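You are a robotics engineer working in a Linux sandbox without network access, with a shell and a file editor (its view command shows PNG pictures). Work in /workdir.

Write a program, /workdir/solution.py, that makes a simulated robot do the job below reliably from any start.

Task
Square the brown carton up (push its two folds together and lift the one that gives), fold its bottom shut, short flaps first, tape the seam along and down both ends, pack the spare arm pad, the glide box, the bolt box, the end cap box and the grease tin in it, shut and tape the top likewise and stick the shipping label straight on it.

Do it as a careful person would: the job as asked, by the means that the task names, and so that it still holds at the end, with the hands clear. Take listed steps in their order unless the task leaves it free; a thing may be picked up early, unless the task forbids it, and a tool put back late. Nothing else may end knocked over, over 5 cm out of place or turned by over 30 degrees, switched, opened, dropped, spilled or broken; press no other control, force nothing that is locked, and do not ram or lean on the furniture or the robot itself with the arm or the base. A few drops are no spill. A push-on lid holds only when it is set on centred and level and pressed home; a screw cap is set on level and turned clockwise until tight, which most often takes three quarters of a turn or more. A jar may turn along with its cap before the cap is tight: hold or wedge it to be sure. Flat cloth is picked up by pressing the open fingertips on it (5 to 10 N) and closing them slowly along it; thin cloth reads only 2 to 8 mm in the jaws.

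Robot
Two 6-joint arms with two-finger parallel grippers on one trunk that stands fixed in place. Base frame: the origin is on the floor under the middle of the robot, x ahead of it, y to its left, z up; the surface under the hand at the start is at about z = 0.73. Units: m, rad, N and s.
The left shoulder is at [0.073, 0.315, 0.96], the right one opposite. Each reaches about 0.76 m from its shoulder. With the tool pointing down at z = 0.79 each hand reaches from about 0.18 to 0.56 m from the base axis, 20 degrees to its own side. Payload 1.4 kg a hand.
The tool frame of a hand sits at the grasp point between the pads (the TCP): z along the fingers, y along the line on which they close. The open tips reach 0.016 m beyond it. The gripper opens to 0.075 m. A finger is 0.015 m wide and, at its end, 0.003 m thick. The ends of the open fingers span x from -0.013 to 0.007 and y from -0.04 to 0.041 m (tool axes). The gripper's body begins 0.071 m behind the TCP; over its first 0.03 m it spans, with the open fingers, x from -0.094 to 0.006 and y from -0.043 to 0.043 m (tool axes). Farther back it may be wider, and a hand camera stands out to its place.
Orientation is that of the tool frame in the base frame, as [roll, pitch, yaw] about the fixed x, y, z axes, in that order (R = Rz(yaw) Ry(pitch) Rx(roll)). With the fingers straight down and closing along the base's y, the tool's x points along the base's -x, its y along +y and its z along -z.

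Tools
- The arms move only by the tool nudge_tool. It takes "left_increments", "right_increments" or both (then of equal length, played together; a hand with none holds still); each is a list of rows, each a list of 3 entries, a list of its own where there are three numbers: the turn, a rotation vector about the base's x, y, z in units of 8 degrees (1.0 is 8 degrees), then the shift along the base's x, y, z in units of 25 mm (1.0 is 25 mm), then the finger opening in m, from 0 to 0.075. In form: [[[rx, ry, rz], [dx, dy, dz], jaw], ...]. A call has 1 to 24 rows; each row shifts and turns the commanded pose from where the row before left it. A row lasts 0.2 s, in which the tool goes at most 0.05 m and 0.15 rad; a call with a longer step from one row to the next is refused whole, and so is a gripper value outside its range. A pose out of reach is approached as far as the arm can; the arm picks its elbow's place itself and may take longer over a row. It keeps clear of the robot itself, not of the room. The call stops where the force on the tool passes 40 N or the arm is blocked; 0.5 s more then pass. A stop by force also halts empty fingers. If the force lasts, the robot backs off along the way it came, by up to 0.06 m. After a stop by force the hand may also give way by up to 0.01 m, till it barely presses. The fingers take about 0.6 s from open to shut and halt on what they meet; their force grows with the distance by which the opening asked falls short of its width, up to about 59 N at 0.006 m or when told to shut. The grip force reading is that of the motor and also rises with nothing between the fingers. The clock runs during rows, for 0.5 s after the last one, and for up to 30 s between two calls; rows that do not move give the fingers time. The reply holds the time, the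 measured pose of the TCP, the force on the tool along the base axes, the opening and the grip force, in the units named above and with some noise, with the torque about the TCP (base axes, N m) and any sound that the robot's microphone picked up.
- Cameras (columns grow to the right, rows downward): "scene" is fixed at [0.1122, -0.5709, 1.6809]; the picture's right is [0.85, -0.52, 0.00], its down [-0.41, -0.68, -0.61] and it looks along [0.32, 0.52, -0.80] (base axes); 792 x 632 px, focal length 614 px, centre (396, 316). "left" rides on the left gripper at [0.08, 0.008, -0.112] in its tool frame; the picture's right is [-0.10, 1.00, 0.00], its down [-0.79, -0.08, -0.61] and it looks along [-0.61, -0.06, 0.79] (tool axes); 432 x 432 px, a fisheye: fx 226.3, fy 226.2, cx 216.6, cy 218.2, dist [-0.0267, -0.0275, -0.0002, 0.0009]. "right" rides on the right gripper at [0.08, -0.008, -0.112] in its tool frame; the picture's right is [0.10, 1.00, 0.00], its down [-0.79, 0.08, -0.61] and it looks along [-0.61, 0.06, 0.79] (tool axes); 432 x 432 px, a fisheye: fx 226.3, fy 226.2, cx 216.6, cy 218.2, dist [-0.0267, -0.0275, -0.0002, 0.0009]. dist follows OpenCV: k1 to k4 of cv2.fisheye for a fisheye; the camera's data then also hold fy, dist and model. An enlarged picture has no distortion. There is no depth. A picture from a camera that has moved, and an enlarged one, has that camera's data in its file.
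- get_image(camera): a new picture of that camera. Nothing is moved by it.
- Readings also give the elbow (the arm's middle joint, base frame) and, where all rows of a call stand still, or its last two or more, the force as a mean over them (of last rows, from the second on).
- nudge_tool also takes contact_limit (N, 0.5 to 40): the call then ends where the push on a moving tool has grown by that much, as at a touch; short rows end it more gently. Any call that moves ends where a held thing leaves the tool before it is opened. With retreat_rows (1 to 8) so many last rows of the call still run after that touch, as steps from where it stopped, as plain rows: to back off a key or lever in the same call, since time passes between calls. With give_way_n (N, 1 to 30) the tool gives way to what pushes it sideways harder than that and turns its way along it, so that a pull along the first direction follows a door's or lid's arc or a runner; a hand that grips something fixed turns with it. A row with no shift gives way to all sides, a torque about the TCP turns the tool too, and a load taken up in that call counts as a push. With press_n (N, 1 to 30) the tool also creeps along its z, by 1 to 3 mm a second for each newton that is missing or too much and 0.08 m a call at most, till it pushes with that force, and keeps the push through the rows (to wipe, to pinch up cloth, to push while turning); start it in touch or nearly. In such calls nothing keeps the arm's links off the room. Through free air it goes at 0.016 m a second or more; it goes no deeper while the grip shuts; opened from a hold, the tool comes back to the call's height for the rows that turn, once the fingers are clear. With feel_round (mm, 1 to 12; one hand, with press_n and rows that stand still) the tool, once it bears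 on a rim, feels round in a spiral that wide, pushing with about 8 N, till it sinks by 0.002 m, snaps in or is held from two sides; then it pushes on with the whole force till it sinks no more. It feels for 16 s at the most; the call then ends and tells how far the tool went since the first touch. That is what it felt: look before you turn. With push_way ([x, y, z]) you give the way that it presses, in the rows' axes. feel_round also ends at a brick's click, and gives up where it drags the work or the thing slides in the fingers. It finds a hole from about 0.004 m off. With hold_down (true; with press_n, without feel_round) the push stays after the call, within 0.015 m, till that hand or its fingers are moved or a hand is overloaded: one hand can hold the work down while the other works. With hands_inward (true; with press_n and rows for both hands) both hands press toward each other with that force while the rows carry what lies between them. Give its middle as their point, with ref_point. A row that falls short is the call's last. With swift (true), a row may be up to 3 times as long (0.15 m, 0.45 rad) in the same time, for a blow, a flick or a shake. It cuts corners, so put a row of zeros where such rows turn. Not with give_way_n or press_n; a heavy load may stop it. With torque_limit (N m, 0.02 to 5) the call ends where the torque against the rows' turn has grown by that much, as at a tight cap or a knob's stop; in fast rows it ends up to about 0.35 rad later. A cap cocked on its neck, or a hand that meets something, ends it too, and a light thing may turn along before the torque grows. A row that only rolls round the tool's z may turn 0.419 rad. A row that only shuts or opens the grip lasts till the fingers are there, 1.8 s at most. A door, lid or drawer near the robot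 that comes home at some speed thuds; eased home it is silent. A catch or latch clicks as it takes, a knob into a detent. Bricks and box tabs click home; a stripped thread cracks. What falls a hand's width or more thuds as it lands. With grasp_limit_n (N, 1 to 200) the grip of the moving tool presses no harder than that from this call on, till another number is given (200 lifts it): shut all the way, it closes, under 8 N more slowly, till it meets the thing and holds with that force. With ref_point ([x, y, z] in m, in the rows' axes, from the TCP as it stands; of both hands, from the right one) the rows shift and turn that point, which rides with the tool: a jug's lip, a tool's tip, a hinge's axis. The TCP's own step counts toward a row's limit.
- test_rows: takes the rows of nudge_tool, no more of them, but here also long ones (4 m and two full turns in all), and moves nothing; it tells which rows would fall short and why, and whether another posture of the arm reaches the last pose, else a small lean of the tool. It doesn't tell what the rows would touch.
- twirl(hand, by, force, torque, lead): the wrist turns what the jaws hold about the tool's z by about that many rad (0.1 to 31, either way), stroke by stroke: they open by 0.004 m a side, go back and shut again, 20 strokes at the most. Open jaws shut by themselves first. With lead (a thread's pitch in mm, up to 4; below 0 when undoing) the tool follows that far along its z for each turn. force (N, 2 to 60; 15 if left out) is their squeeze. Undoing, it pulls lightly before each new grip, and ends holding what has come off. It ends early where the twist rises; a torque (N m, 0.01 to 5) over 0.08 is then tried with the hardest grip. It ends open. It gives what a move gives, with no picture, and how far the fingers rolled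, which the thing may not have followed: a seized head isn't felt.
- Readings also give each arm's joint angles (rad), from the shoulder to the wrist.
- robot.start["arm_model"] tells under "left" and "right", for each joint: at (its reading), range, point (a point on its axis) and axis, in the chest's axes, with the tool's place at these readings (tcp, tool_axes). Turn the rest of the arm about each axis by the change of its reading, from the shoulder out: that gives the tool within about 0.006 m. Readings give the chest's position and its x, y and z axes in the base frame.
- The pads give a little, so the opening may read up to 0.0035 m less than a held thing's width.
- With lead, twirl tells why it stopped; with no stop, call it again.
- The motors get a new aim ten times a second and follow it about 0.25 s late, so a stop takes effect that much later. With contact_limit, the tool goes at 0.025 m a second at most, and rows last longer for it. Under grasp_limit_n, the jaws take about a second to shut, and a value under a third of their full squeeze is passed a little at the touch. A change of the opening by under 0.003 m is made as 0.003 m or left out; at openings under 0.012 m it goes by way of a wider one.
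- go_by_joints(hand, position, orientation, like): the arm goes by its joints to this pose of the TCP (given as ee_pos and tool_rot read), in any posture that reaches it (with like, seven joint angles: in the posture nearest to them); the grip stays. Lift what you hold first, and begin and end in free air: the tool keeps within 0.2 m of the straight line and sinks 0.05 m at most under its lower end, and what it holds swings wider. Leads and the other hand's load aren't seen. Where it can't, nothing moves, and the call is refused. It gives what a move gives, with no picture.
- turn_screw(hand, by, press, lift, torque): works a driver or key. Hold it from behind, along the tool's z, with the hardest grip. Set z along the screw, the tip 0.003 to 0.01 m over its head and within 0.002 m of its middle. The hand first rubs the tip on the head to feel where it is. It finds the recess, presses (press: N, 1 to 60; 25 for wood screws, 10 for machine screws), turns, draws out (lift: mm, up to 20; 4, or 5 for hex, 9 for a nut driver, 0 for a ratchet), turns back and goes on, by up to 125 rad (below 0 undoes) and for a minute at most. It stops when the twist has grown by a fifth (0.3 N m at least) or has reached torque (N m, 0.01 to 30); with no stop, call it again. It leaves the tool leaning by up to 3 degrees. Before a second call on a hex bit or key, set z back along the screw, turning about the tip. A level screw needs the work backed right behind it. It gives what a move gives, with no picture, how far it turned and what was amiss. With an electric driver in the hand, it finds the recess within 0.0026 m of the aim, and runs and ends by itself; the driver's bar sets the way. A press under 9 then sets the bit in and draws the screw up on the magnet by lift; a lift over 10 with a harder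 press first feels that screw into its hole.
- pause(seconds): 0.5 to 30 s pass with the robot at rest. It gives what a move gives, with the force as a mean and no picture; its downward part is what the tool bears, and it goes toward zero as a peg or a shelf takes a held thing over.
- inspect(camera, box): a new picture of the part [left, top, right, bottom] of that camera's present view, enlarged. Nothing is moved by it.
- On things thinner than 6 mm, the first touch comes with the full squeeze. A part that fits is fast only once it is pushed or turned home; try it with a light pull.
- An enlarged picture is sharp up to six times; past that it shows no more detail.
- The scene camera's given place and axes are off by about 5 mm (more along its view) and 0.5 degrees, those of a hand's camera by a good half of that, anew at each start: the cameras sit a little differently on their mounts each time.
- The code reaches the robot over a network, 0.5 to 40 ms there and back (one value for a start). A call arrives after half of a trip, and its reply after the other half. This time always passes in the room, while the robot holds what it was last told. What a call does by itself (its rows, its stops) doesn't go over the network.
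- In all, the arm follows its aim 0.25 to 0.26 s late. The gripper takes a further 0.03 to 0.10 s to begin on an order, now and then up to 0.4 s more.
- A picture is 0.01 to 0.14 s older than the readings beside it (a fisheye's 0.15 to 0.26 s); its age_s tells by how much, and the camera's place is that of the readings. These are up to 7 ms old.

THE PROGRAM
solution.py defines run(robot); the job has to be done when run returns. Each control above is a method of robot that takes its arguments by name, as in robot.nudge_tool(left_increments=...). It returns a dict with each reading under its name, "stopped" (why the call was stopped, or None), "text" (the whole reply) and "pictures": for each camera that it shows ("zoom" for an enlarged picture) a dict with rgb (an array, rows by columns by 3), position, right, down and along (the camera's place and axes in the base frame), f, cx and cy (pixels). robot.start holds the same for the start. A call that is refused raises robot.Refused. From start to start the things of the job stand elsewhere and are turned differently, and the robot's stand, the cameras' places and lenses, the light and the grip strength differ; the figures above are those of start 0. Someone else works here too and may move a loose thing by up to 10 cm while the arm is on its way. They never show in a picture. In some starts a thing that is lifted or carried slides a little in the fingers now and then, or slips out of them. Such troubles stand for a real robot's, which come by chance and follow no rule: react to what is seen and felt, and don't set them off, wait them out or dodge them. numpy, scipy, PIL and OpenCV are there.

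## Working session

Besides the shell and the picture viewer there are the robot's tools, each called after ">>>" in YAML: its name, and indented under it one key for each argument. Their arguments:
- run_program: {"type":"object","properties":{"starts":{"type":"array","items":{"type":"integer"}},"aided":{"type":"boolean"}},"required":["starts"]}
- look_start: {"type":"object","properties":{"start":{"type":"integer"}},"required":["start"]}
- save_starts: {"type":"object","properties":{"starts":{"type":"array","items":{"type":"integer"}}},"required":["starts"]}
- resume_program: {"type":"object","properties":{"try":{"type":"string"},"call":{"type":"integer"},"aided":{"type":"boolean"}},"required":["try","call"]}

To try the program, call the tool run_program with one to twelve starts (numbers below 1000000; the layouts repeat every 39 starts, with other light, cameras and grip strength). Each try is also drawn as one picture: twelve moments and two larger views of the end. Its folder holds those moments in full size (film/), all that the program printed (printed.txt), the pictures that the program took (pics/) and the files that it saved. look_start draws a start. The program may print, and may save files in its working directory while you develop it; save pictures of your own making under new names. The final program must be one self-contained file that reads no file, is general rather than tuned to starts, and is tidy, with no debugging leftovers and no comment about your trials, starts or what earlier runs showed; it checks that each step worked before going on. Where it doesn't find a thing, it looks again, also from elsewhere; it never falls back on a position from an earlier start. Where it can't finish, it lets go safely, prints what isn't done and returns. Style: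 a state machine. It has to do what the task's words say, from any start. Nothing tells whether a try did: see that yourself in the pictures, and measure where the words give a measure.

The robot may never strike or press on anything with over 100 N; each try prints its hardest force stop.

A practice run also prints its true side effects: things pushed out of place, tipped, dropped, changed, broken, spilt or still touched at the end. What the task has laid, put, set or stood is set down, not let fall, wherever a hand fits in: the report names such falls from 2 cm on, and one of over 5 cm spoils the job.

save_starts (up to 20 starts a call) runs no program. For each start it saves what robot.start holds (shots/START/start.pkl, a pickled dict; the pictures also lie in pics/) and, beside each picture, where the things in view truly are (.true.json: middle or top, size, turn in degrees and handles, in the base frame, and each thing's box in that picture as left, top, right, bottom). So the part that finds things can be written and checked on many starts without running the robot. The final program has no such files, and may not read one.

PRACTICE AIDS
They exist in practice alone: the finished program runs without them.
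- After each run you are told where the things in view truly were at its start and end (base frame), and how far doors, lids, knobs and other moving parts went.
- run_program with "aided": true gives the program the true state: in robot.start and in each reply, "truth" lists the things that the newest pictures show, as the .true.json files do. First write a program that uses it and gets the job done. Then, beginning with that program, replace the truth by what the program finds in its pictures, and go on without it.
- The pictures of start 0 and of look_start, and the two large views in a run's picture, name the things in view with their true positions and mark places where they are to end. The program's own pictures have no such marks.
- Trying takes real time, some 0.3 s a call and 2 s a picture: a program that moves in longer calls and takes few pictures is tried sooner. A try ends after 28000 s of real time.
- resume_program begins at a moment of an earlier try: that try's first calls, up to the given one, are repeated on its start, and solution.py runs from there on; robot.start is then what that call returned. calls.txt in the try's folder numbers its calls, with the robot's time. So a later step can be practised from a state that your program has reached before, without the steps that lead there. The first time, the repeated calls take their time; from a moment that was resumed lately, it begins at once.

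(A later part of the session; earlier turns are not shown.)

>>> run_program:
  starts: [4,8,7,11,42,51,49,55]
  aided: true

```text
start 4: the program ran to its end; ended at 1064 s after 772 calls; force stops 0; side effects: none; picture: runs/086_start4/film.png
truly, at the start (base frame, m): spare arm pad middle [0.591, 0.296, 0.754], turned -94.0 degrees; brown carton inside top [0.408, 0.04, 0.818], turned -106.0 degrees; glide box middle [0.384, 0.35, 0.761], turned -94.0 degrees; bolt box middle [0.479, 0.349, 0.757], turned -94.0 degrees; end cap box middle [0.377, 0.256, 0.759], turned -4.0 degrees; grease tin middle [0.483, 0.253, 0.757], turned -94.0 degrees; shipping label middle [0.543, -0.512, 0.817], turned -85.0 degrees; brown carton back bottom flap middle [0.314, -0.11, 0.742], turned to 0.0 degrees (shut 90.0, open 0.0); brown carton right bottom flap middle [0.308, -0.145, 0.735], turned to -0.0 degrees (shut 90.0, open 0.0); brown carton front bottom flap middle [0.361, 0.053, 0.732], turned to 0.0 degrees (shut 90.0, open 0.0); brown carton left bottom flap middle [0.375, 0.086, 0.739], turned to 0.0 degrees (shut 90.0, open 0.0); brown carton back wall middle [0.404, -0.136, 0.742], turned to 178.0 degrees (shut 90.0, open 0.0); brown carton right wall middle [0.394, -0.17, 0.735], turned to 2.0 degrees (shut 90.0, open 0.0); order board middle [0.496, 0.302, 0.736], turned -94.0 degrees; brown carton left wall middle [0.461, 0.061, 0.739], turned to 2.0 degrees (shut 90.0, open 0.0); brown carton back top flap middle [0.494, -0.162, 0.742], turned to 0.0 degrees (shut 90.0, open 0.0)
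truly, at the end (base frame, m): brown carton middle [0.486, -0.139, 0.782], turned -177.0 degrees; shipping label middle [0.483, -0.097, 0.835], turned -88.0 degrees; red tape gun middle [0.507, -0.357, 0.771], turned 4.0 degrees; packing board middle [0.522, -0.444, 0.736], turned -85.0 degrees; label feeder middle [0.569, -0.51, 0.779], turned -85.0 degrees; order board middle [0.496, 0.302, 0.736], turned -94.0 degrees; teal work t-shirt middle [0.477, 0.622, 0.774], its own corners (two of the hem, then the upper outer ends) [[0.383, 0.614, 0.734], [0.488, 0.642, 0.732], [0.397, 0.494, 0.742], [0.408, 0.682, 0.731]], the middle of its top edge [0.588, 0.59, 0.734], 12% lying open; brown carton front top flap middle [0.483, -0.096, 0.833], turned to 90.2 degrees (shut 90.0, open 0.0); brown carton right top flap middle [0.4, -0.057, 0.827], turned to 93.5 degrees (shut 90.0, open 0.0); brown carton right wall middle [0.357, -0.06, 0.782], turned to 88.6 degrees (shut 90.0, open 0.0)
truly, parts that move: brown carton back bottom flap turns from 90 (shut) to 0 (open) degrees: 0 at the start, -2.3 to 90.4 on the way, 90 at the end; brown carton right bottom flap turns from 90 (shut) to 0 (open) degrees: -0 at the start, -0.8 to 153.4 on the way, 89.7 at the end; brown carton front bottom flap turns from 90 (shut) to 0 (open) degrees: 0 at the start, -4.4 to 90.4 on the way, 90 at the end; brown carton left bottom flap turns from 90 (shut) to 0 (open) degrees: 0 at the start, -0.6 to 150.2 on the way, 89.7 at the end; brown carton back wall turns from 90 (shut) to 0 (open) degrees: 178 at the start, 45 to 178 on the way, 91.4 at the end; brown carton right wall turns from 90 (shut) to 0 (open) degrees: 2 at the start, 2 to 135 on the way, 88.6 at the end; brown carton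 left wall turns from 90 (shut) to 0 (open) degrees: 2 at the start, 2 to 96.6 on the way, 88.6 at the end; brown carton back top flap turns from 90 (shut) to 0 (open) degrees: 0 at the start, -1.6 to 90.4 on the way, 90.3 at the end
The job is done.

start 8: the program ran to its end; ended at 1123 s after 835 calls; force stops 0; side effects: none; picture: runs/086_start8/film.png
truly, at the start (base frame, m): spare arm pad middle [0.643, 0.29, 0.754], turned -86.0 degrees; brown carton inside top [0.43, 0.021, 0.818], turned -93.0 degrees; glide box middle [0.43, 0.313, 0.761], turned -86.0 degrees; bolt box middle [0.525, 0.326, 0.757], turned -86.0 degrees; end cap box middle [0.438, 0.219, 0.759], turned 4.0 degrees; grease tin middle [0.542, 0.232, 0.757], turned -86.0 degrees; shipping label middle [0.552, -0.511, 0.817], turned -99.0 degrees; brown carton back bottom flap middle [0.371, -0.146, 0.742], turned to 0.0 degrees (shut 90.0, open 0.0); brown carton right bottom flap middle [0.373, -0.181, 0.735], turned to -0.0 degrees (shut 90.0, open 0.0); brown carton front bottom flap middle [0.381, 0.024, 0.732], turned to 0.0 degrees (shut 90.0, open 0.0); brown carton back wall middle [0.465, -0.151, 0.742], turned to 178.0 degrees (shut 90.0, open 0.0); brown carton right wall middle [0.463, -0.187, 0.735], turned to 2.0 degrees (shut 90.0, open 0.0); brown carton left bottom flap middle [0.387, 0.058, 0.739], turned to 0.0 degrees (shut 90.0, open 0.0); order board middle [0.548, 0.282, 0.736], turned -86.0 degrees; brown carton left wall middle [0.477, 0.053, 0.739], turned to 2.0 degrees (shut 90.0, open 0.0); brown carton back top flap middle [0.559, -0.157, 0.742], turned to 0.0 degrees (shut 90.0, open 0.0)
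truly, at the end (base frame, m): brown carton middle [0.492, -0.139, 0.782], turned -174.0 degrees; shipping label middle [0.483, -0.098, 0.835], turned -87.0 degrees; packing board middle [0.549, -0.44, 0.736], turned -99.0 degrees; label feeder middle [0.578, -0.515, 0.779], turned -99.0 degrees; red tape gun middle [0.567, -0.356, 0.771], turned -9.0 degrees; order board middle [0.532, 0.285, 0.736], turned -87.0 degrees; teal work t-shirt middle [0.527, 0.623, 0.774], its own corners (two of the hem, then the upper outer ends) [[0.433, 0.614, 0.734], [0.537, 0.642, 0.732], [0.446, 0.494, 0.742], [0.458, 0.682, 0.731]], the middle of its top edge [0.637, 0.59, 0.734], 12% lying open; brown carton front top flap middle [0.487, -0.096, 0.833], turned to 90.3 degrees (shut 90.0, open 0.0); brown carton right top flap middle [0.403, -0.059, 0.826], turned to 93.6 degrees (shut 90.0, open 0.0); brown carton right wall middle [0.36, -0.064, 0.782], turned to 88.6 degrees (shut 90.0, open 0.0)
truly, parts that move: brown carton back bottom flap turns from 90 (shut) to 0 (open) degrees: 0 at the start, -3.7 to 90.4 on the way, 90 at the end; brown carton right bottom flap turns from 90 (shut) to 0 (open) degrees: -0 at the start, -0.2 to 152 on the way, 89.7 at the end; brown carton front bottom flap turns from 90 (shut) to 0 (open) degrees: 0 at the start, -5.3 to 90.4 on the way, 90 at the end; brown carton back wall turns from 90 (shut) to 0 (open) degrees: 178 at the start, 45 to 178 on the way, 91.4 at the end; brown carton right wall turns from 90 (shut) to 0 (open) degrees: 2 at the start, 2 to 135 on the way, 88.6 at the end; brown carton left bottom flap turns from 90 (shut) to 0 (open) degrees: 0 at the start, -1.5 to 153.8 on the way, 89.7 at the end; brown carton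 left wall turns from 90 (shut) to 0 (open) degrees: 2 at the start, 2 to 135 on the way, 88.6 at the end; brown carton back top flap turns from 90 (shut) to 0 (open) degrees: 0 at the start, -1.1 to 90.4 on the way, 90.3 at the end
The job is done.

start 7: the program ran to its end; ended at 1184 s after 870 calls; force stops 0; side effects: none; picture: runs/086_start7/film.png
truly, at the start (base frame, m): spare arm pad middle [0.51, 0.264, 0.754], turned -94.0 degrees; brown carton inside top [0.335, -0.021, 0.818], turned -65.0 degrees; glide box middle [0.303, 0.317, 0.761], turned -94.0 degrees; bolt box middle [0.398, 0.316, 0.757], turned -94.0 degrees; end cap box middle [0.297, 0.222, 0.759], turned -4.0 degrees; grease tin middle [0.402, 0.22, 0.757], turned -94.0 degrees; shipping label middle [0.425, -0.549, 0.817], turned -89.0 degrees; brown carton front bottom flap middle [0.291, -0.042, 0.732], turned to 0.0 degrees (shut 90.0, open 0.0); brown carton left bottom flap middle [0.279, -0.008, 0.739], turned to 0.0 degrees (shut 90.0, open 0.0); brown carton left wall middle [0.361, 0.03, 0.739], turned to 2.0 degrees (shut 90.0, open 0.0); brown carton back bottom flap middle [0.363, -0.195, 0.742], turned to 0.0 degrees (shut 90.0, open 0.0); brown carton left top flap middle [0.442, 0.069, 0.739], turned to 0.0 degrees (shut 90.0, open 0.0); order board middle [0.415, 0.27, 0.736], turned -94.0 degrees; brown carton right bottom flap middle [0.382, -0.225, 0.735], turned to -0.0 degrees (shut 90.0, open 0.0); brown carton back wall middle [0.448, -0.155, 0.742], turned to 178.0 degrees (shut 90.0, open 0.0); brown carton front top flap middle [0.46, 0.039, 0.732], turned to 0.0 degrees (shut 90.0, open 0.0)
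truly, at the end (base frame, m): brown carton middle [0.492, -0.147, 0.782], turned -175.0 degrees; shipping label middle [0.464, -0.1, 0.835], turned 100.0 degrees; red tape gun middle [0.405, -0.392, 0.771], turned 2.0 degrees; packing board middle [0.409, -0.48, 0.736], turned -89.0 degrees; label feeder middle [0.452, -0.549, 0.779], turned -89.0 degrees; teal work t-shirt middle [0.377, 0.572, 0.774], its own corners (two of the hem, then the upper outer ends) [[0.283, 0.564, 0.734], [0.388, 0.592, 0.732], [0.297, 0.444, 0.742], [0.308, 0.632, 0.731]], the middle of its top edge [0.488, 0.54, 0.734], 12% lying open; order board middle [0.415, 0.27, 0.736], turned -94.0 degrees; brown carton front top flap middle [0.488, -0.104, 0.833], turned to 90.2 degrees (shut 90.0, open 0.0); brown carton right top flap middle [0.404, -0.067, 0.826], turned to 93.8 degrees (shut 90.0, open 0.0); brown carton right wall middle [0.361, -0.072, 0.782], turned to 88.6 degrees (shut 90.0, open 0.0)
truly, parts that move: brown carton front bottom flap turns from 90 (shut) to 0 (open) degrees: 0 at the start, -5.5 to 90.3 on the way, 90 at the end; brown carton left bottom flap turns from 90 (shut) to 0 (open) degrees: 0 at the start, -1.5 to 150.8 on the way, 89.7 at the end; brown carton left wall turns from 90 (shut) to 0 (open) degrees: 2 at the start, 2 to 135 on the way, 88.6 at the end; brown carton back bottom flap turns from 90 (shut) to 0 (open) degrees: 0 at the start, -2.3 to 90.4 on the way, 90 at the end; brown carton left top flap turns from 90 (shut) to 0 (open) degrees: 0 at the start, 0 to 141.2 on the way, 90.1 at the end; brown carton right bottom flap turns from 90 (shut) to 0 (open) degrees: -0 at the start, -0.4 to 155.6 on the way, 89.7 at the end; brown carton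 back wall turns from 90 (shut) to 0 (open) degrees: 178 at the start, 45 to 178 on the way, 91.4 at the end; brown carton front top flap turns from 90 (shut) to 0 (open) degrees: 0 at the start, -1.4 to 90.4 on the way, 90.2 at the end
tape: stopped in row 8 (right hand): the held thing left the tool; the commanded pose is now the measured one
pack: the jaws don't get round the end cap box
The label doesn't sit straight.
The job is done.

start 11: the program ran to its end; ended at 1071 s after 774 calls; force stops 0; side effects: none; picture: runs/086_start11/film.png
truly, at the start (base frame, m): brown carton middle [0.432, -0.024, 0.732], turned -73.0 degrees; spare arm pad middle [0.564, 0.236, 0.754], turned -94.0 degrees; brown carton inside top [0.389, -0.037, 0.818], turned -73.0 degrees; glide box middle [0.357, 0.289, 0.761], turned -94.0 degrees; bolt box middle [0.452, 0.288, 0.757], turned -94.0 degrees; end cap box middle [0.351, 0.194, 0.759], turned -4.0 degrees; grease tin middle [0.456, 0.193, 0.757], turned -94.0 degrees; shipping label middle [0.533, -0.55, 0.817], turned -86.0 degrees; brown carton left bottom flap middle [0.336, -0.016, 0.739], turned to 0.0 degrees (shut 90.0, open 0.0); brown carton front bottom flap middle [0.342, -0.051, 0.732], turned to 0.0 degrees (shut 90.0, open 0.0); order board middle [0.47, 0.242, 0.736], turned -94.0 degrees; brown carton left wall middle [0.422, 0.01, 0.739], turned to 2.0 degrees (shut 90.0, open 0.0); brown carton back bottom flap middle [0.391, -0.213, 0.742], turned to 0.0 degrees (shut 90.0, open 0.0); brown carton right bottom flap middle [0.405, -0.246, 0.735], turned to -0.0 degrees (shut 90.0, open 0.0); brown carton left top flap middle [0.508, 0.036, 0.739], turned to 0.0 degrees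 (shut 90.0, open 0.0); brown carton back wall middle [0.481, -0.186, 0.742], turned to 178.0 degrees (shut 90.0, open 0.0)
truly, at the end (base frame, m): brown carton middle [0.485, -0.149, 0.782], turned -177.0 degrees; shipping label middle [0.48, -0.103, 0.835], turned -88.0 degrees; red tape gun middle [0.505, -0.396, 0.771], turned 4.0 degrees; teal work t-shirt middle [0.477, 0.573, 0.774], its own corners (two of the hem, then the upper outer ends) [[0.383, 0.564, 0.734], [0.487, 0.592, 0.732], [0.396, 0.444, 0.742], [0.408, 0.632, 0.731]], the middle of its top edge [0.587, 0.54, 0.734], 12% lying open; packing board middle [0.514, -0.481, 0.736], turned -86.0 degrees; label feeder middle [0.559, -0.549, 0.779], turned -86.0 degrees; order board middle [0.47, 0.242, 0.736], turned -94.0 degrees; brown carton front top flap middle [0.483, -0.105, 0.833], turned to 90.3 degrees (shut 90.0, open 0.0); brown carton right top flap middle [0.4, -0.065, 0.826], turned to 93.8 degrees (shut 90.0, open 0.0); brown carton right wall middle [0.357, -0.068, 0.782], turned to 88.6 degrees (shut 90.0, open 0.0)
truly, parts that move: brown carton left bottom flap turns from 90 (shut) to 0 (open) degrees: 0 at the start, -0.4 to 153.9 on the way, 89.7 at the end; brown carton front bottom flap turns from 90 (shut) to 0 (open) degrees: 0 at the start, -2 to 90.4 on the way, 90 at the end; brown carton left wall turns from 90 (shut) to 0 (open) degrees: 2 at the start, 2 to 123.2 on the way, 88.6 at the end; brown carton back bottom flap turns from 90 (shut) to 0 (open) degrees: 0 at the start, -1.8 to 90.4 on the way, 90 at the end; brown carton right bottom flap turns from 90 (shut) to 0 (open) degrees: -0 at the start, -1.8 to 152.2 on the way, 89.7 at the end; brown carton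 left top flap turns from 90 (shut) to 0 (open) degrees: 0 at the start, 0 to 141.2 on the way, 90.6 at the end; brown carton back wall turns from 90 (shut) to 0 (open) degrees: 178 at the start, 45 to 178 on the way, 91.4 at the end; brown carton right wall turns from 90 (shut) to 0 (open) degrees: 2 at the start, 2 to 135 on the way, 88.6 at the end
The job is done.

start 42: the program ran to its end; ended at 1115 s after 799 calls; force stops 0; side effects: none; picture: runs/086_start42/film.png
truly, at the start (base frame, m): brown carton middle [0.49, 0.075, 0.732], turned -90.0 degrees; spare arm pad middle [0.655, 0.335, 0.754], turned -90.0 degrees; brown carton inside top [0.445, 0.075, 0.818], turned -90.0 degrees; glide box middle [0.445, 0.375, 0.761], turned -90.0 degrees; bolt box middle [0.54, 0.38, 0.757], turned -90.0 degrees; end cap box middle [0.445, 0.28, 0.759], turned 0.0 degrees; grease tin middle [0.55, 0.285, 0.757], turned -90.0 degrees; shipping label middle [0.585, -0.465, 0.817], turned -90.0 degrees; brown carton back bottom flap middle [0.396, -0.095, 0.742], turned to 0.0 degrees (shut 90.0, open 0.0); brown carton front bottom flap middle [0.396, 0.075, 0.732], turned to 0.0 degrees (shut 90.0, open 0.0); brown carton left bottom flap middle [0.4, 0.11, 0.739], turned to 0.0 degrees (shut 90.0, open 0.0); brown carton back wall middle [0.49, -0.095, 0.742], turned to 178.0 degrees (shut 90.0, open 0.0); teal work t-shirt middle [0.527, 0.672, 0.774], its own corners (two of the hem, then the upper outer ends) [[0.433, 0.664, 0.734], [0.538, 0.692, 0.732], [0.447, 0.544, 0.742], [0.458, 0.732, 0.731]], the middle of its top edge [0.638, 0.64, 0.734], 12% lying open; brown carton left wall middle [0.49, 0.11, 0.739], turned to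 2.0 degrees (shut 90.0, open 0.0); brown carton back top flap middle [0.584, -0.095, 0.742], turned to 0.0 degrees (shut 90.0, open 0.0); brown carton front top flap middle [0.584, 0.075, 0.732], turned to 0.0 degrees (shut 90.0, open 0.0)
truly, at the end (base frame, m): brown carton middle [0.492, -0.094, 0.782], turned -173.0 degrees; shipping label middle [0.484, -0.043, 0.835], turned -83.0 degrees; packing board middle [0.57, -0.395, 0.736], turned -90.0 degrees; label feeder middle [0.611, -0.465, 0.779], turned -90.0 degrees; order board middle [0.559, 0.341, 0.736], turned -91.0 degrees; red tape gun middle [0.569, -0.308, 0.771], turned 1.0 degrees; teal work t-shirt middle [0.527, 0.672, 0.774], its own corners (two of the hem, then the upper outer ends) [[0.433, 0.664, 0.734], [0.538, 0.692, 0.732], [0.447, 0.544, 0.742], [0.458, 0.732, 0.731]], the middle of its top edge [0.638, 0.64, 0.734], 12% lying open; brown carton front top flap middle [0.487, -0.051, 0.833], turned to 90.3 degrees (shut 90.0, open 0.0); brown carton back wall middle [0.467, 0.078, 0.782], turned to 91.4 degrees (shut 90.0, open 0.0); brown carton right top flap middle [0.402, -0.016, 0.826], turned to 94.1 degrees (shut 90.0, open 0.0)
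truly, parts that move: brown carton back bottom flap turns from 90 (shut) to 0 (open) degrees: 0 at the start, -3 to 90.3 on the way, 90 at the end; brown carton front bottom flap turns from 90 (shut) to 0 (open) degrees: 0 at the start, -2.9 to 90.4 on the way, 90 at the end; brown carton left bottom flap turns from 90 (shut) to 0 (open) degrees: 0 at the start, 0 to 154.2 on the way, 89.7 at the end; brown carton back wall turns from 90 (shut) to 0 (open) degrees: 178 at the start, 45 to 178 on the way, 91.4 at the end; brown carton left wall turns from 90 (shut) to 0 (open) degrees: 2 at the start, 2 to 103 on the way, 88.6 at the end; brown carton back top flap turns from 90 (shut) to 0 (open) degrees: 0 at the start, -2.3 to 90.4 on the way, 90.3 at the end; brown carton front top flap turns from 90 (shut) to 0 (open) degrees: 0 at the start, -1.3 to 90.4 on the way, 90.3 at the end; brown carton right bottom flap turns from 90 (shut) to 0 (open) degrees: -0 at the start, -1 to 146.4 on the way, 89.7 at the end
The job is done.

start 51: the program ran to its end; ended at 1234 s after 918 calls; force stops 0; side effects: none; picture: runs/086_start51/film.png
truly, at the start (base frame, m): brown carton middle [0.377, -0.034, 0.732], turned -86.0 degrees; spare arm pad middle [0.523, 0.229, 0.754], turned -98.0 degrees; brown carton inside top [0.333, -0.037, 0.818], turned -86.0 degrees; glide box middle [0.321, 0.297, 0.761], turned -98.0 degrees; bolt box middle [0.415, 0.29, 0.757], turned -98.0 degrees; end cap box middle [0.308, 0.203, 0.759], turned -8.0 degrees; grease tin middle [0.413, 0.194, 0.757], turned -98.0 degrees; shipping label middle [0.488, -0.537, 0.817], turned -83.0 degrees; brown carton front bottom flap middle [0.284, -0.041,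 0.732], turned to 0.0 degrees (shut 90.0, open 0.0); brown carton left bottom flap middle [0.285, -0.006, 0.739], turned to 0.0 degrees (shut 90.0, open 0.0); brown carton back bottom flap middle [0.296, -0.21, 0.742], turned to 0.0 degrees (shut 90.0, open 0.0); brown carton left wall middle [0.374, 0.001, 0.739], turned to 2.0 degrees (shut 90.0, open 0.0); brown carton back wall middle [0.39, -0.203, 0.742], turned to 178.0 degrees (shut 90.0, open 0.0); brown carton right bottom flap middle [0.303, -0.245, 0.735], turned to -0.0 degrees (shut 90.0, open 0.0); brown carton right wall middle [0.392, -0.239, 0.735], turned to 2.0 degrees (shut 90.0, open 0.0); brown carton front top flap middle [0.471, -0.027, 0.732], turned to 0.0 degrees (shut 90.0, open 0.0)
truly, at the end (base frame, m): brown carton middle [0.486, -0.146, 0.782], turned -178.0 degrees; shipping label middle [0.338, -0.394, 0.943], turned 179.0 degrees; red tape gun middle [0.454, -0.392, 0.771], turned 4.0 degrees; teal work t-shirt middle [0.427, 0.573, 0.774], its own corners (two of the hem, then the upper outer ends) [[0.333, 0.564, 0.734], [0.437, 0.592, 0.732], [0.346, 0.444, 0.742], [0.358, 0.632, 0.731]], the middle of its top edge [0.537, 0.54, 0.734], 12% lying open; packing board middle [0.469, -0.474, 0.736], turned -83.0 degrees; label feeder middle [0.518, -0.538, 0.779], turned -83.0 degrees; order board middle [0.429, 0.242, 0.736], turned -98.0 degrees; brown carton front top flap middle [0.484, -0.102, 0.833], turned to 90.3 degrees (shut 90.0, open 0.0); brown carton right top flap middle [0.402, -0.061, 0.826], turned to 93.9 degrees (shut 90.0, open 0.0); brown carton right wall middle [0.359, -0.063, 0.782], turned to 88.9 degrees (shut 90.0, open 0.0); brown carton front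 bottom flap middle [0.484, -0.102, 0.732], turned to 90.0 degrees (shut 90.0, open 0.0)
truly, parts that move: brown carton front bottom flap turns from 90 (shut) to 0 (open) degrees: 0 at the start, -1.8 to 90.4 on the way, 90 at the end; brown carton left bottom flap turns from 90 (shut) to 0 (open) degrees: 0 at the start, -0.9 to 150.9 on the way, 89.7 at the end; brown carton back bottom flap turns from 90 (shut) to 0 (open) degrees: 0 at the start, -1.5 to 90.5 on the way, 90 at the end; brown carton left wall turns from 90 (shut) to 0 (open) degrees: 2 at the start, 2 to 135 on the way, 88.9 at the end; brown carton back wall turns from 90 (shut) to 0 (open) degrees: 178 at the start, 45 to 178 on the way, 91.1 at the end; brown carton right bottom flap turns from 90 (shut) to 0 (open) degrees: -0 at the start, -1 to 157.8 on the way, 89.7 at the end; brown carton right wall turns from 90 (shut) to 0 (open) degrees: 2 at the start, 2 to 135 on the way, 88.9 at the end; brown carton front top flap turns from 90 (shut) to 0 (open) degrees: 0 at the start, -1.8 to 90.4 on the way, 90.3 at the end
squeeze: a fingertip slipped off its fold
pack: the jaws don't get round the grease tin
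press_label: can't make out the label
recover: can't make out the label
recover: can't make out the label
recover: can't make out the label
recover: can't make out the label
recover: can't make out the label
Not done: stick the label on.

start 49: the program ran to its end; ended at 627 s after 436 calls; force stops 0; side effects: none; picture: runs/086_start49/film.png
truly, at the start (base frame, m): brown carton middle [0.416, -0.033, 0.732], turned -83.0 degrees; spare arm pad middle [0.599, 0.223, 0.754], turned -105.0 degrees; brown carton inside top [0.372, -0.038, 0.818], turned -83.0 degrees; glide box middle [0.406, 0.316, 0.761], turned -105.0 degrees; bolt box middle [0.499, 0.296, 0.757], turned -105.0 degrees; end cap box middle [0.382, 0.224, 0.759], turned -15.0 degrees; grease tin middle [0.485, 0.202, 0.757], turned -105.0 degrees; shipping label middle [0.515, -0.559, 0.817], turned -92.0 degrees; brown carton back bottom flap middle [0.345, -0.213, 0.742], turned to 0.0 degrees (shut 90.0, open 0.0); brown carton front bottom flap middle [0.323, -0.044, 0.732], turned to 0.0 degrees (shut 90.0, open 0.0); brown carton left bottom flap middle [0.323, -0.009, 0.739], turned to 0.0 degrees (shut 90.0, open 0.0); brown carton right bottom flap middle [0.353, -0.247, 0.735], turned to -0.0 degrees (shut 90.0, open 0.0); brown carton back wall middle [0.438, -0.201, 0.742], turned to 178.0 degrees (shut 90.0, open 0.0); brown carton left wall middle [0.412, 0.002, 0.739], turned to 2.0 degrees (shut 90.0, open 0.0); brown carton back top flap middle [0.531, -0.189, 0.742], turned to 0.0 degrees (shut 90.0, open 0.0); brown carton front top flap middle [0.51, -0.021, 0.732], turned to 0.0 degrees (shut 90.0, open 0.0)
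truly, at the end (base frame, m): brown carton middle [0.376, -0.131, 0.853], turned 41.0 degrees; spare arm pad middle [0.599, 0.223, 0.754], turned -105.0 degrees; brown carton inside top [0.47, -0.107, 0.857], turned 41.0 degrees; glide box middle [0.406, 0.316, 0.761], turned -105.0 degrees; bolt box middle [0.499, 0.296, 0.757], turned -105.0 degrees; end cap box middle [0.382, 0.224, 0.759], turned -15.0 degrees; grease tin middle [0.485, 0.202, 0.757], turned -105.0 degrees; shipping label middle [0.515, -0.56, 0.817], turned -92.0 degrees; red tape gun middle [0.361, -0.515, 0.771], turned 35.0 degrees; teal work t-shirt middle [0.477, 0.572, 0.774], its own corners (two of the hem, then the upper outer ends) [[0.383, 0.564, 0.734], [0.488, 0.592, 0.732], [0.397, 0.444, 0.742], [0.408, 0.632, 0.731]], the middle of its top edge [0.588, 0.54, 0.734], 12% lying open; packing board middle [0.503, -0.489, 0.736], turned -92.0 degrees; brown carton front bottom flap middle [0.442, -0.14, 0.855], turned to 90.3 degrees (shut 90.0, open 0.0); label feeder middle [0.541, -0.561, 0.779], turned -92.0 degrees; brown carton left bottom flap middle [0.468, -0.111, 0.932], turned to 91.0 degrees (shut 90.0, open 0.0); brown carton left wall middle [0.438, -0.076, 0.975], turned to 87.9 degrees (shut 90.0, open 0.0); order board middle [0.507, 0.248, 0.736], turned -105.0 degrees
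truly, parts that move: brown carton back bottom flap turns from 90 (shut) to 0 (open) degrees: 0 at the start, -2.5 to 90.3 on the way, 90.3 at the end; brown carton front bottom flap turns from 90 (shut) to 0 (open) degrees: 0 at the start, -1.5 to 90.4 on the way, 90.3 at the end; brown carton left bottom flap turns from 90 (shut) to 0 (open) degrees: 0 at the start, -0.6 to 153.2 on the way, 91 at the end; brown carton right bottom flap turns from 90 (shut) to 0 (open) degrees: -0 at the start, -0.8 to 146.9 on the way, 90 at the end; brown carton back wall turns from 90 (shut) to 0 (open) degrees: 178 at the start, 45 to 178 on the way, 92.1 at the end; brown carton left wall turns from 90 (shut) to 0 (open) degrees: 2 at the start, 2 to 97.1 on the way, 87.9 at the end; brown carton back top flap turns from 90 (shut) to 0 (open) degrees: 0 at the start, 0 to 1.4 on the way, 1.4 at the end; brown carton front top flap turns from 90 (shut) to 0 (open) degrees: 0 at the start, -0.3 to 1.6 on the way, 0.4 at the end
turn_over: can't make out the carton
fetch_board: can't make out the carton
fetch_board: can't make out the carton
fetch_board: can't make out the carton
fetch_board: can't make out the carton
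fetch_board: the carton has been moved
Not done: pack the spare arm pad, pack the glide box, pack the bolt box, pack the end cap box, pack the grease tin, put the order board back, fold the top shut, tape the top, put the tape gun back, stick the label on.

start 55: the program ran to its end; ended at 1670 s after 1287 calls; force stops 0; side effects: none; picture: runs/086_start55/film.png
truly, at the start (base frame, m): brown carton middle [0.509, 0.004, 0.732], turned -103.0 degrees; spare arm pad middle [0.727, 0.26, 0.754], turned -100.0 degrees; brown carton inside top [0.465, 0.014, 0.818], turned -103.0 degrees; glide box middle [0.527, 0.337, 0.761], turned -100.0 degrees; bolt box middle [0.622, 0.325, 0.757], turned -100.0 degrees; end cap box middle [0.51, 0.244, 0.759], turned -10.0 degrees; grease tin middle [0.615, 0.23, 0.757], turned -100.0 degrees; shipping label middle [0.588, -0.559, 0.817], turned -88.0 degrees; brown carton back bottom flap middle [0.379, -0.14, 0.742], turned to 0.0 degrees (shut 90.0, open 0.0); brown carton right bottom flap middle [0.375, -0.175, 0.735], turned to -0.0 degrees (shut 90.0, open 0.0); brown carton front bottom flap middle [0.418, 0.025, 0.732], turned to 0.0 degrees (shut 90.0, open 0.0); brown carton left bottom flap middle [0.429, 0.059, 0.739], turned to 0.0 degrees (shut 90.0, open 0.0); teal work t-shirt middle [0.527, 0.573, 0.774], its own corners (two of the hem, then the upper outer ends) [[0.433, 0.564, 0.734], [0.537, 0.592, 0.732], [0.446, 0.444, 0.742], [0.458, 0.632, 0.731]], the middle of its top edge [0.637, 0.54, 0.734], 12% lying open; brown carton back wall middle [0.47, -0.161, 0.742], turned to 178.0 degrees (shut 90.0, open 0.0); brown carton right wall middle [0.462, -0.196, 0.735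], turned to 2.0 degrees (shut 90.0, open 0.0); brown carton left wall middle [0.517, 0.038, 0.739], turned to 2.0 degrees (shut 90.0, open 0.0)
truly, at the end (base frame, m): brown carton middle [0.488, -0.147, 0.782], turned -176.0 degrees; shipping label middle [0.466, -0.11, 0.835], turned -87.0 degrees; teal work t-shirt middle [0.527, 0.573, 0.774], its own corners (two of the hem, then the upper outer ends) [[0.433, 0.564, 0.734], [0.537, 0.592, 0.732], [0.446, 0.444, 0.742], [0.458, 0.632, 0.731]], the middle of its top edge [0.637, 0.54, 0.734], 12% lying open; red tape gun middle [0.565, -0.405, 0.771], turned 2.0 degrees; packing board middle [0.571, -0.49, 0.736], turned -88.0 degrees; label feeder middle [0.614, -0.558, 0.779], turned -88.0 degrees; brown carton front top flap middle [0.485, -0.104, 0.833], turned to 90.3 degrees (shut 90.0, open 0.0); brown carton right top flap middle [0.401, -0.065, 0.826], turned to 94.1 degrees (shut 90.0, open 0.0); brown carton right wall middle [0.359, -0.069, 0.782], turned to 88.5 degrees (shut 90.0, open 0.0); order board middle [0.625, 0.279, 0.736], turned -102.0 degrees
truly, parts that move: brown carton back bottom flap turns from 90 (shut) to 0 (open) degrees: 0 at the start, -4.6 to 90.3 on the way, 90 at the end; brown carton right bottom flap turns from 90 (shut) to 0 (open) degrees: -0 at the start, -0.4 to 145.8 on the way, 89.7 at the end; brown carton front bottom flap turns from 90 (shut) to 0 (open) degrees: 0 at the start, -5.1 to 90.3 on the way, 90 at the end; brown carton left bottom flap turns from 90 (shut) to 0 (open) degrees: 0 at the start, -0.3 to 151.9 on the way, 89.7 at the end; brown carton back wall turns from 90 (shut) to 0 (open) degrees: 178 at the start, 45 to 178 on the way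, 91.5 at the end; brown carton right wall turns from 90 (shut) to 0 (open) degrees: 2 at the start, 2 to 135 on the way, 88.5 at the end; brown carton left wall turns from 90 (shut) to 0 (open) degrees: 2 at the start, 2 to 135 on the way, 88.5 at the end; brown carton back top flap turns from 90 (shut) to 0 (open) degrees: 0 at the start, -2.2 to 90.4 on the way, 90.3 at the end
pack: stopped in row 5 (left hand): the held thing left the tool; the commanded pose is now the measured one
tape: the tape didn't stick all the way
tape: the tape didn't stick all the way
tape: the tape didn't stick all the way
tape: the tape didn't stick all the way
Not done: tape the top.
```

```bash
cd /workdir; ls; wc -l src/*; ls runs | tail -20
```

```text
dev
pics
runs
shots
solution.py
src
src_081
src_083
src_085
src_old_1914
start0
view
   323 src/arms.py
    57 src/body.py
   241 src/eyes.py
   121 src/geometry.py
     6 src/head.py
   954 src/job.py
   122 src/poses.py
   117 src/shapes.py
   262 src/vision.py
  2203 total
083_start6
083_start7
083_start9
084_start7
085_start11
085_start12
085_start14
085_start17
085_start3
085_start4
085_start5
085_start8
086_start11
086_start4
086_start42
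086_start49
086_start51
086_start55
086_start7
086_start8
```

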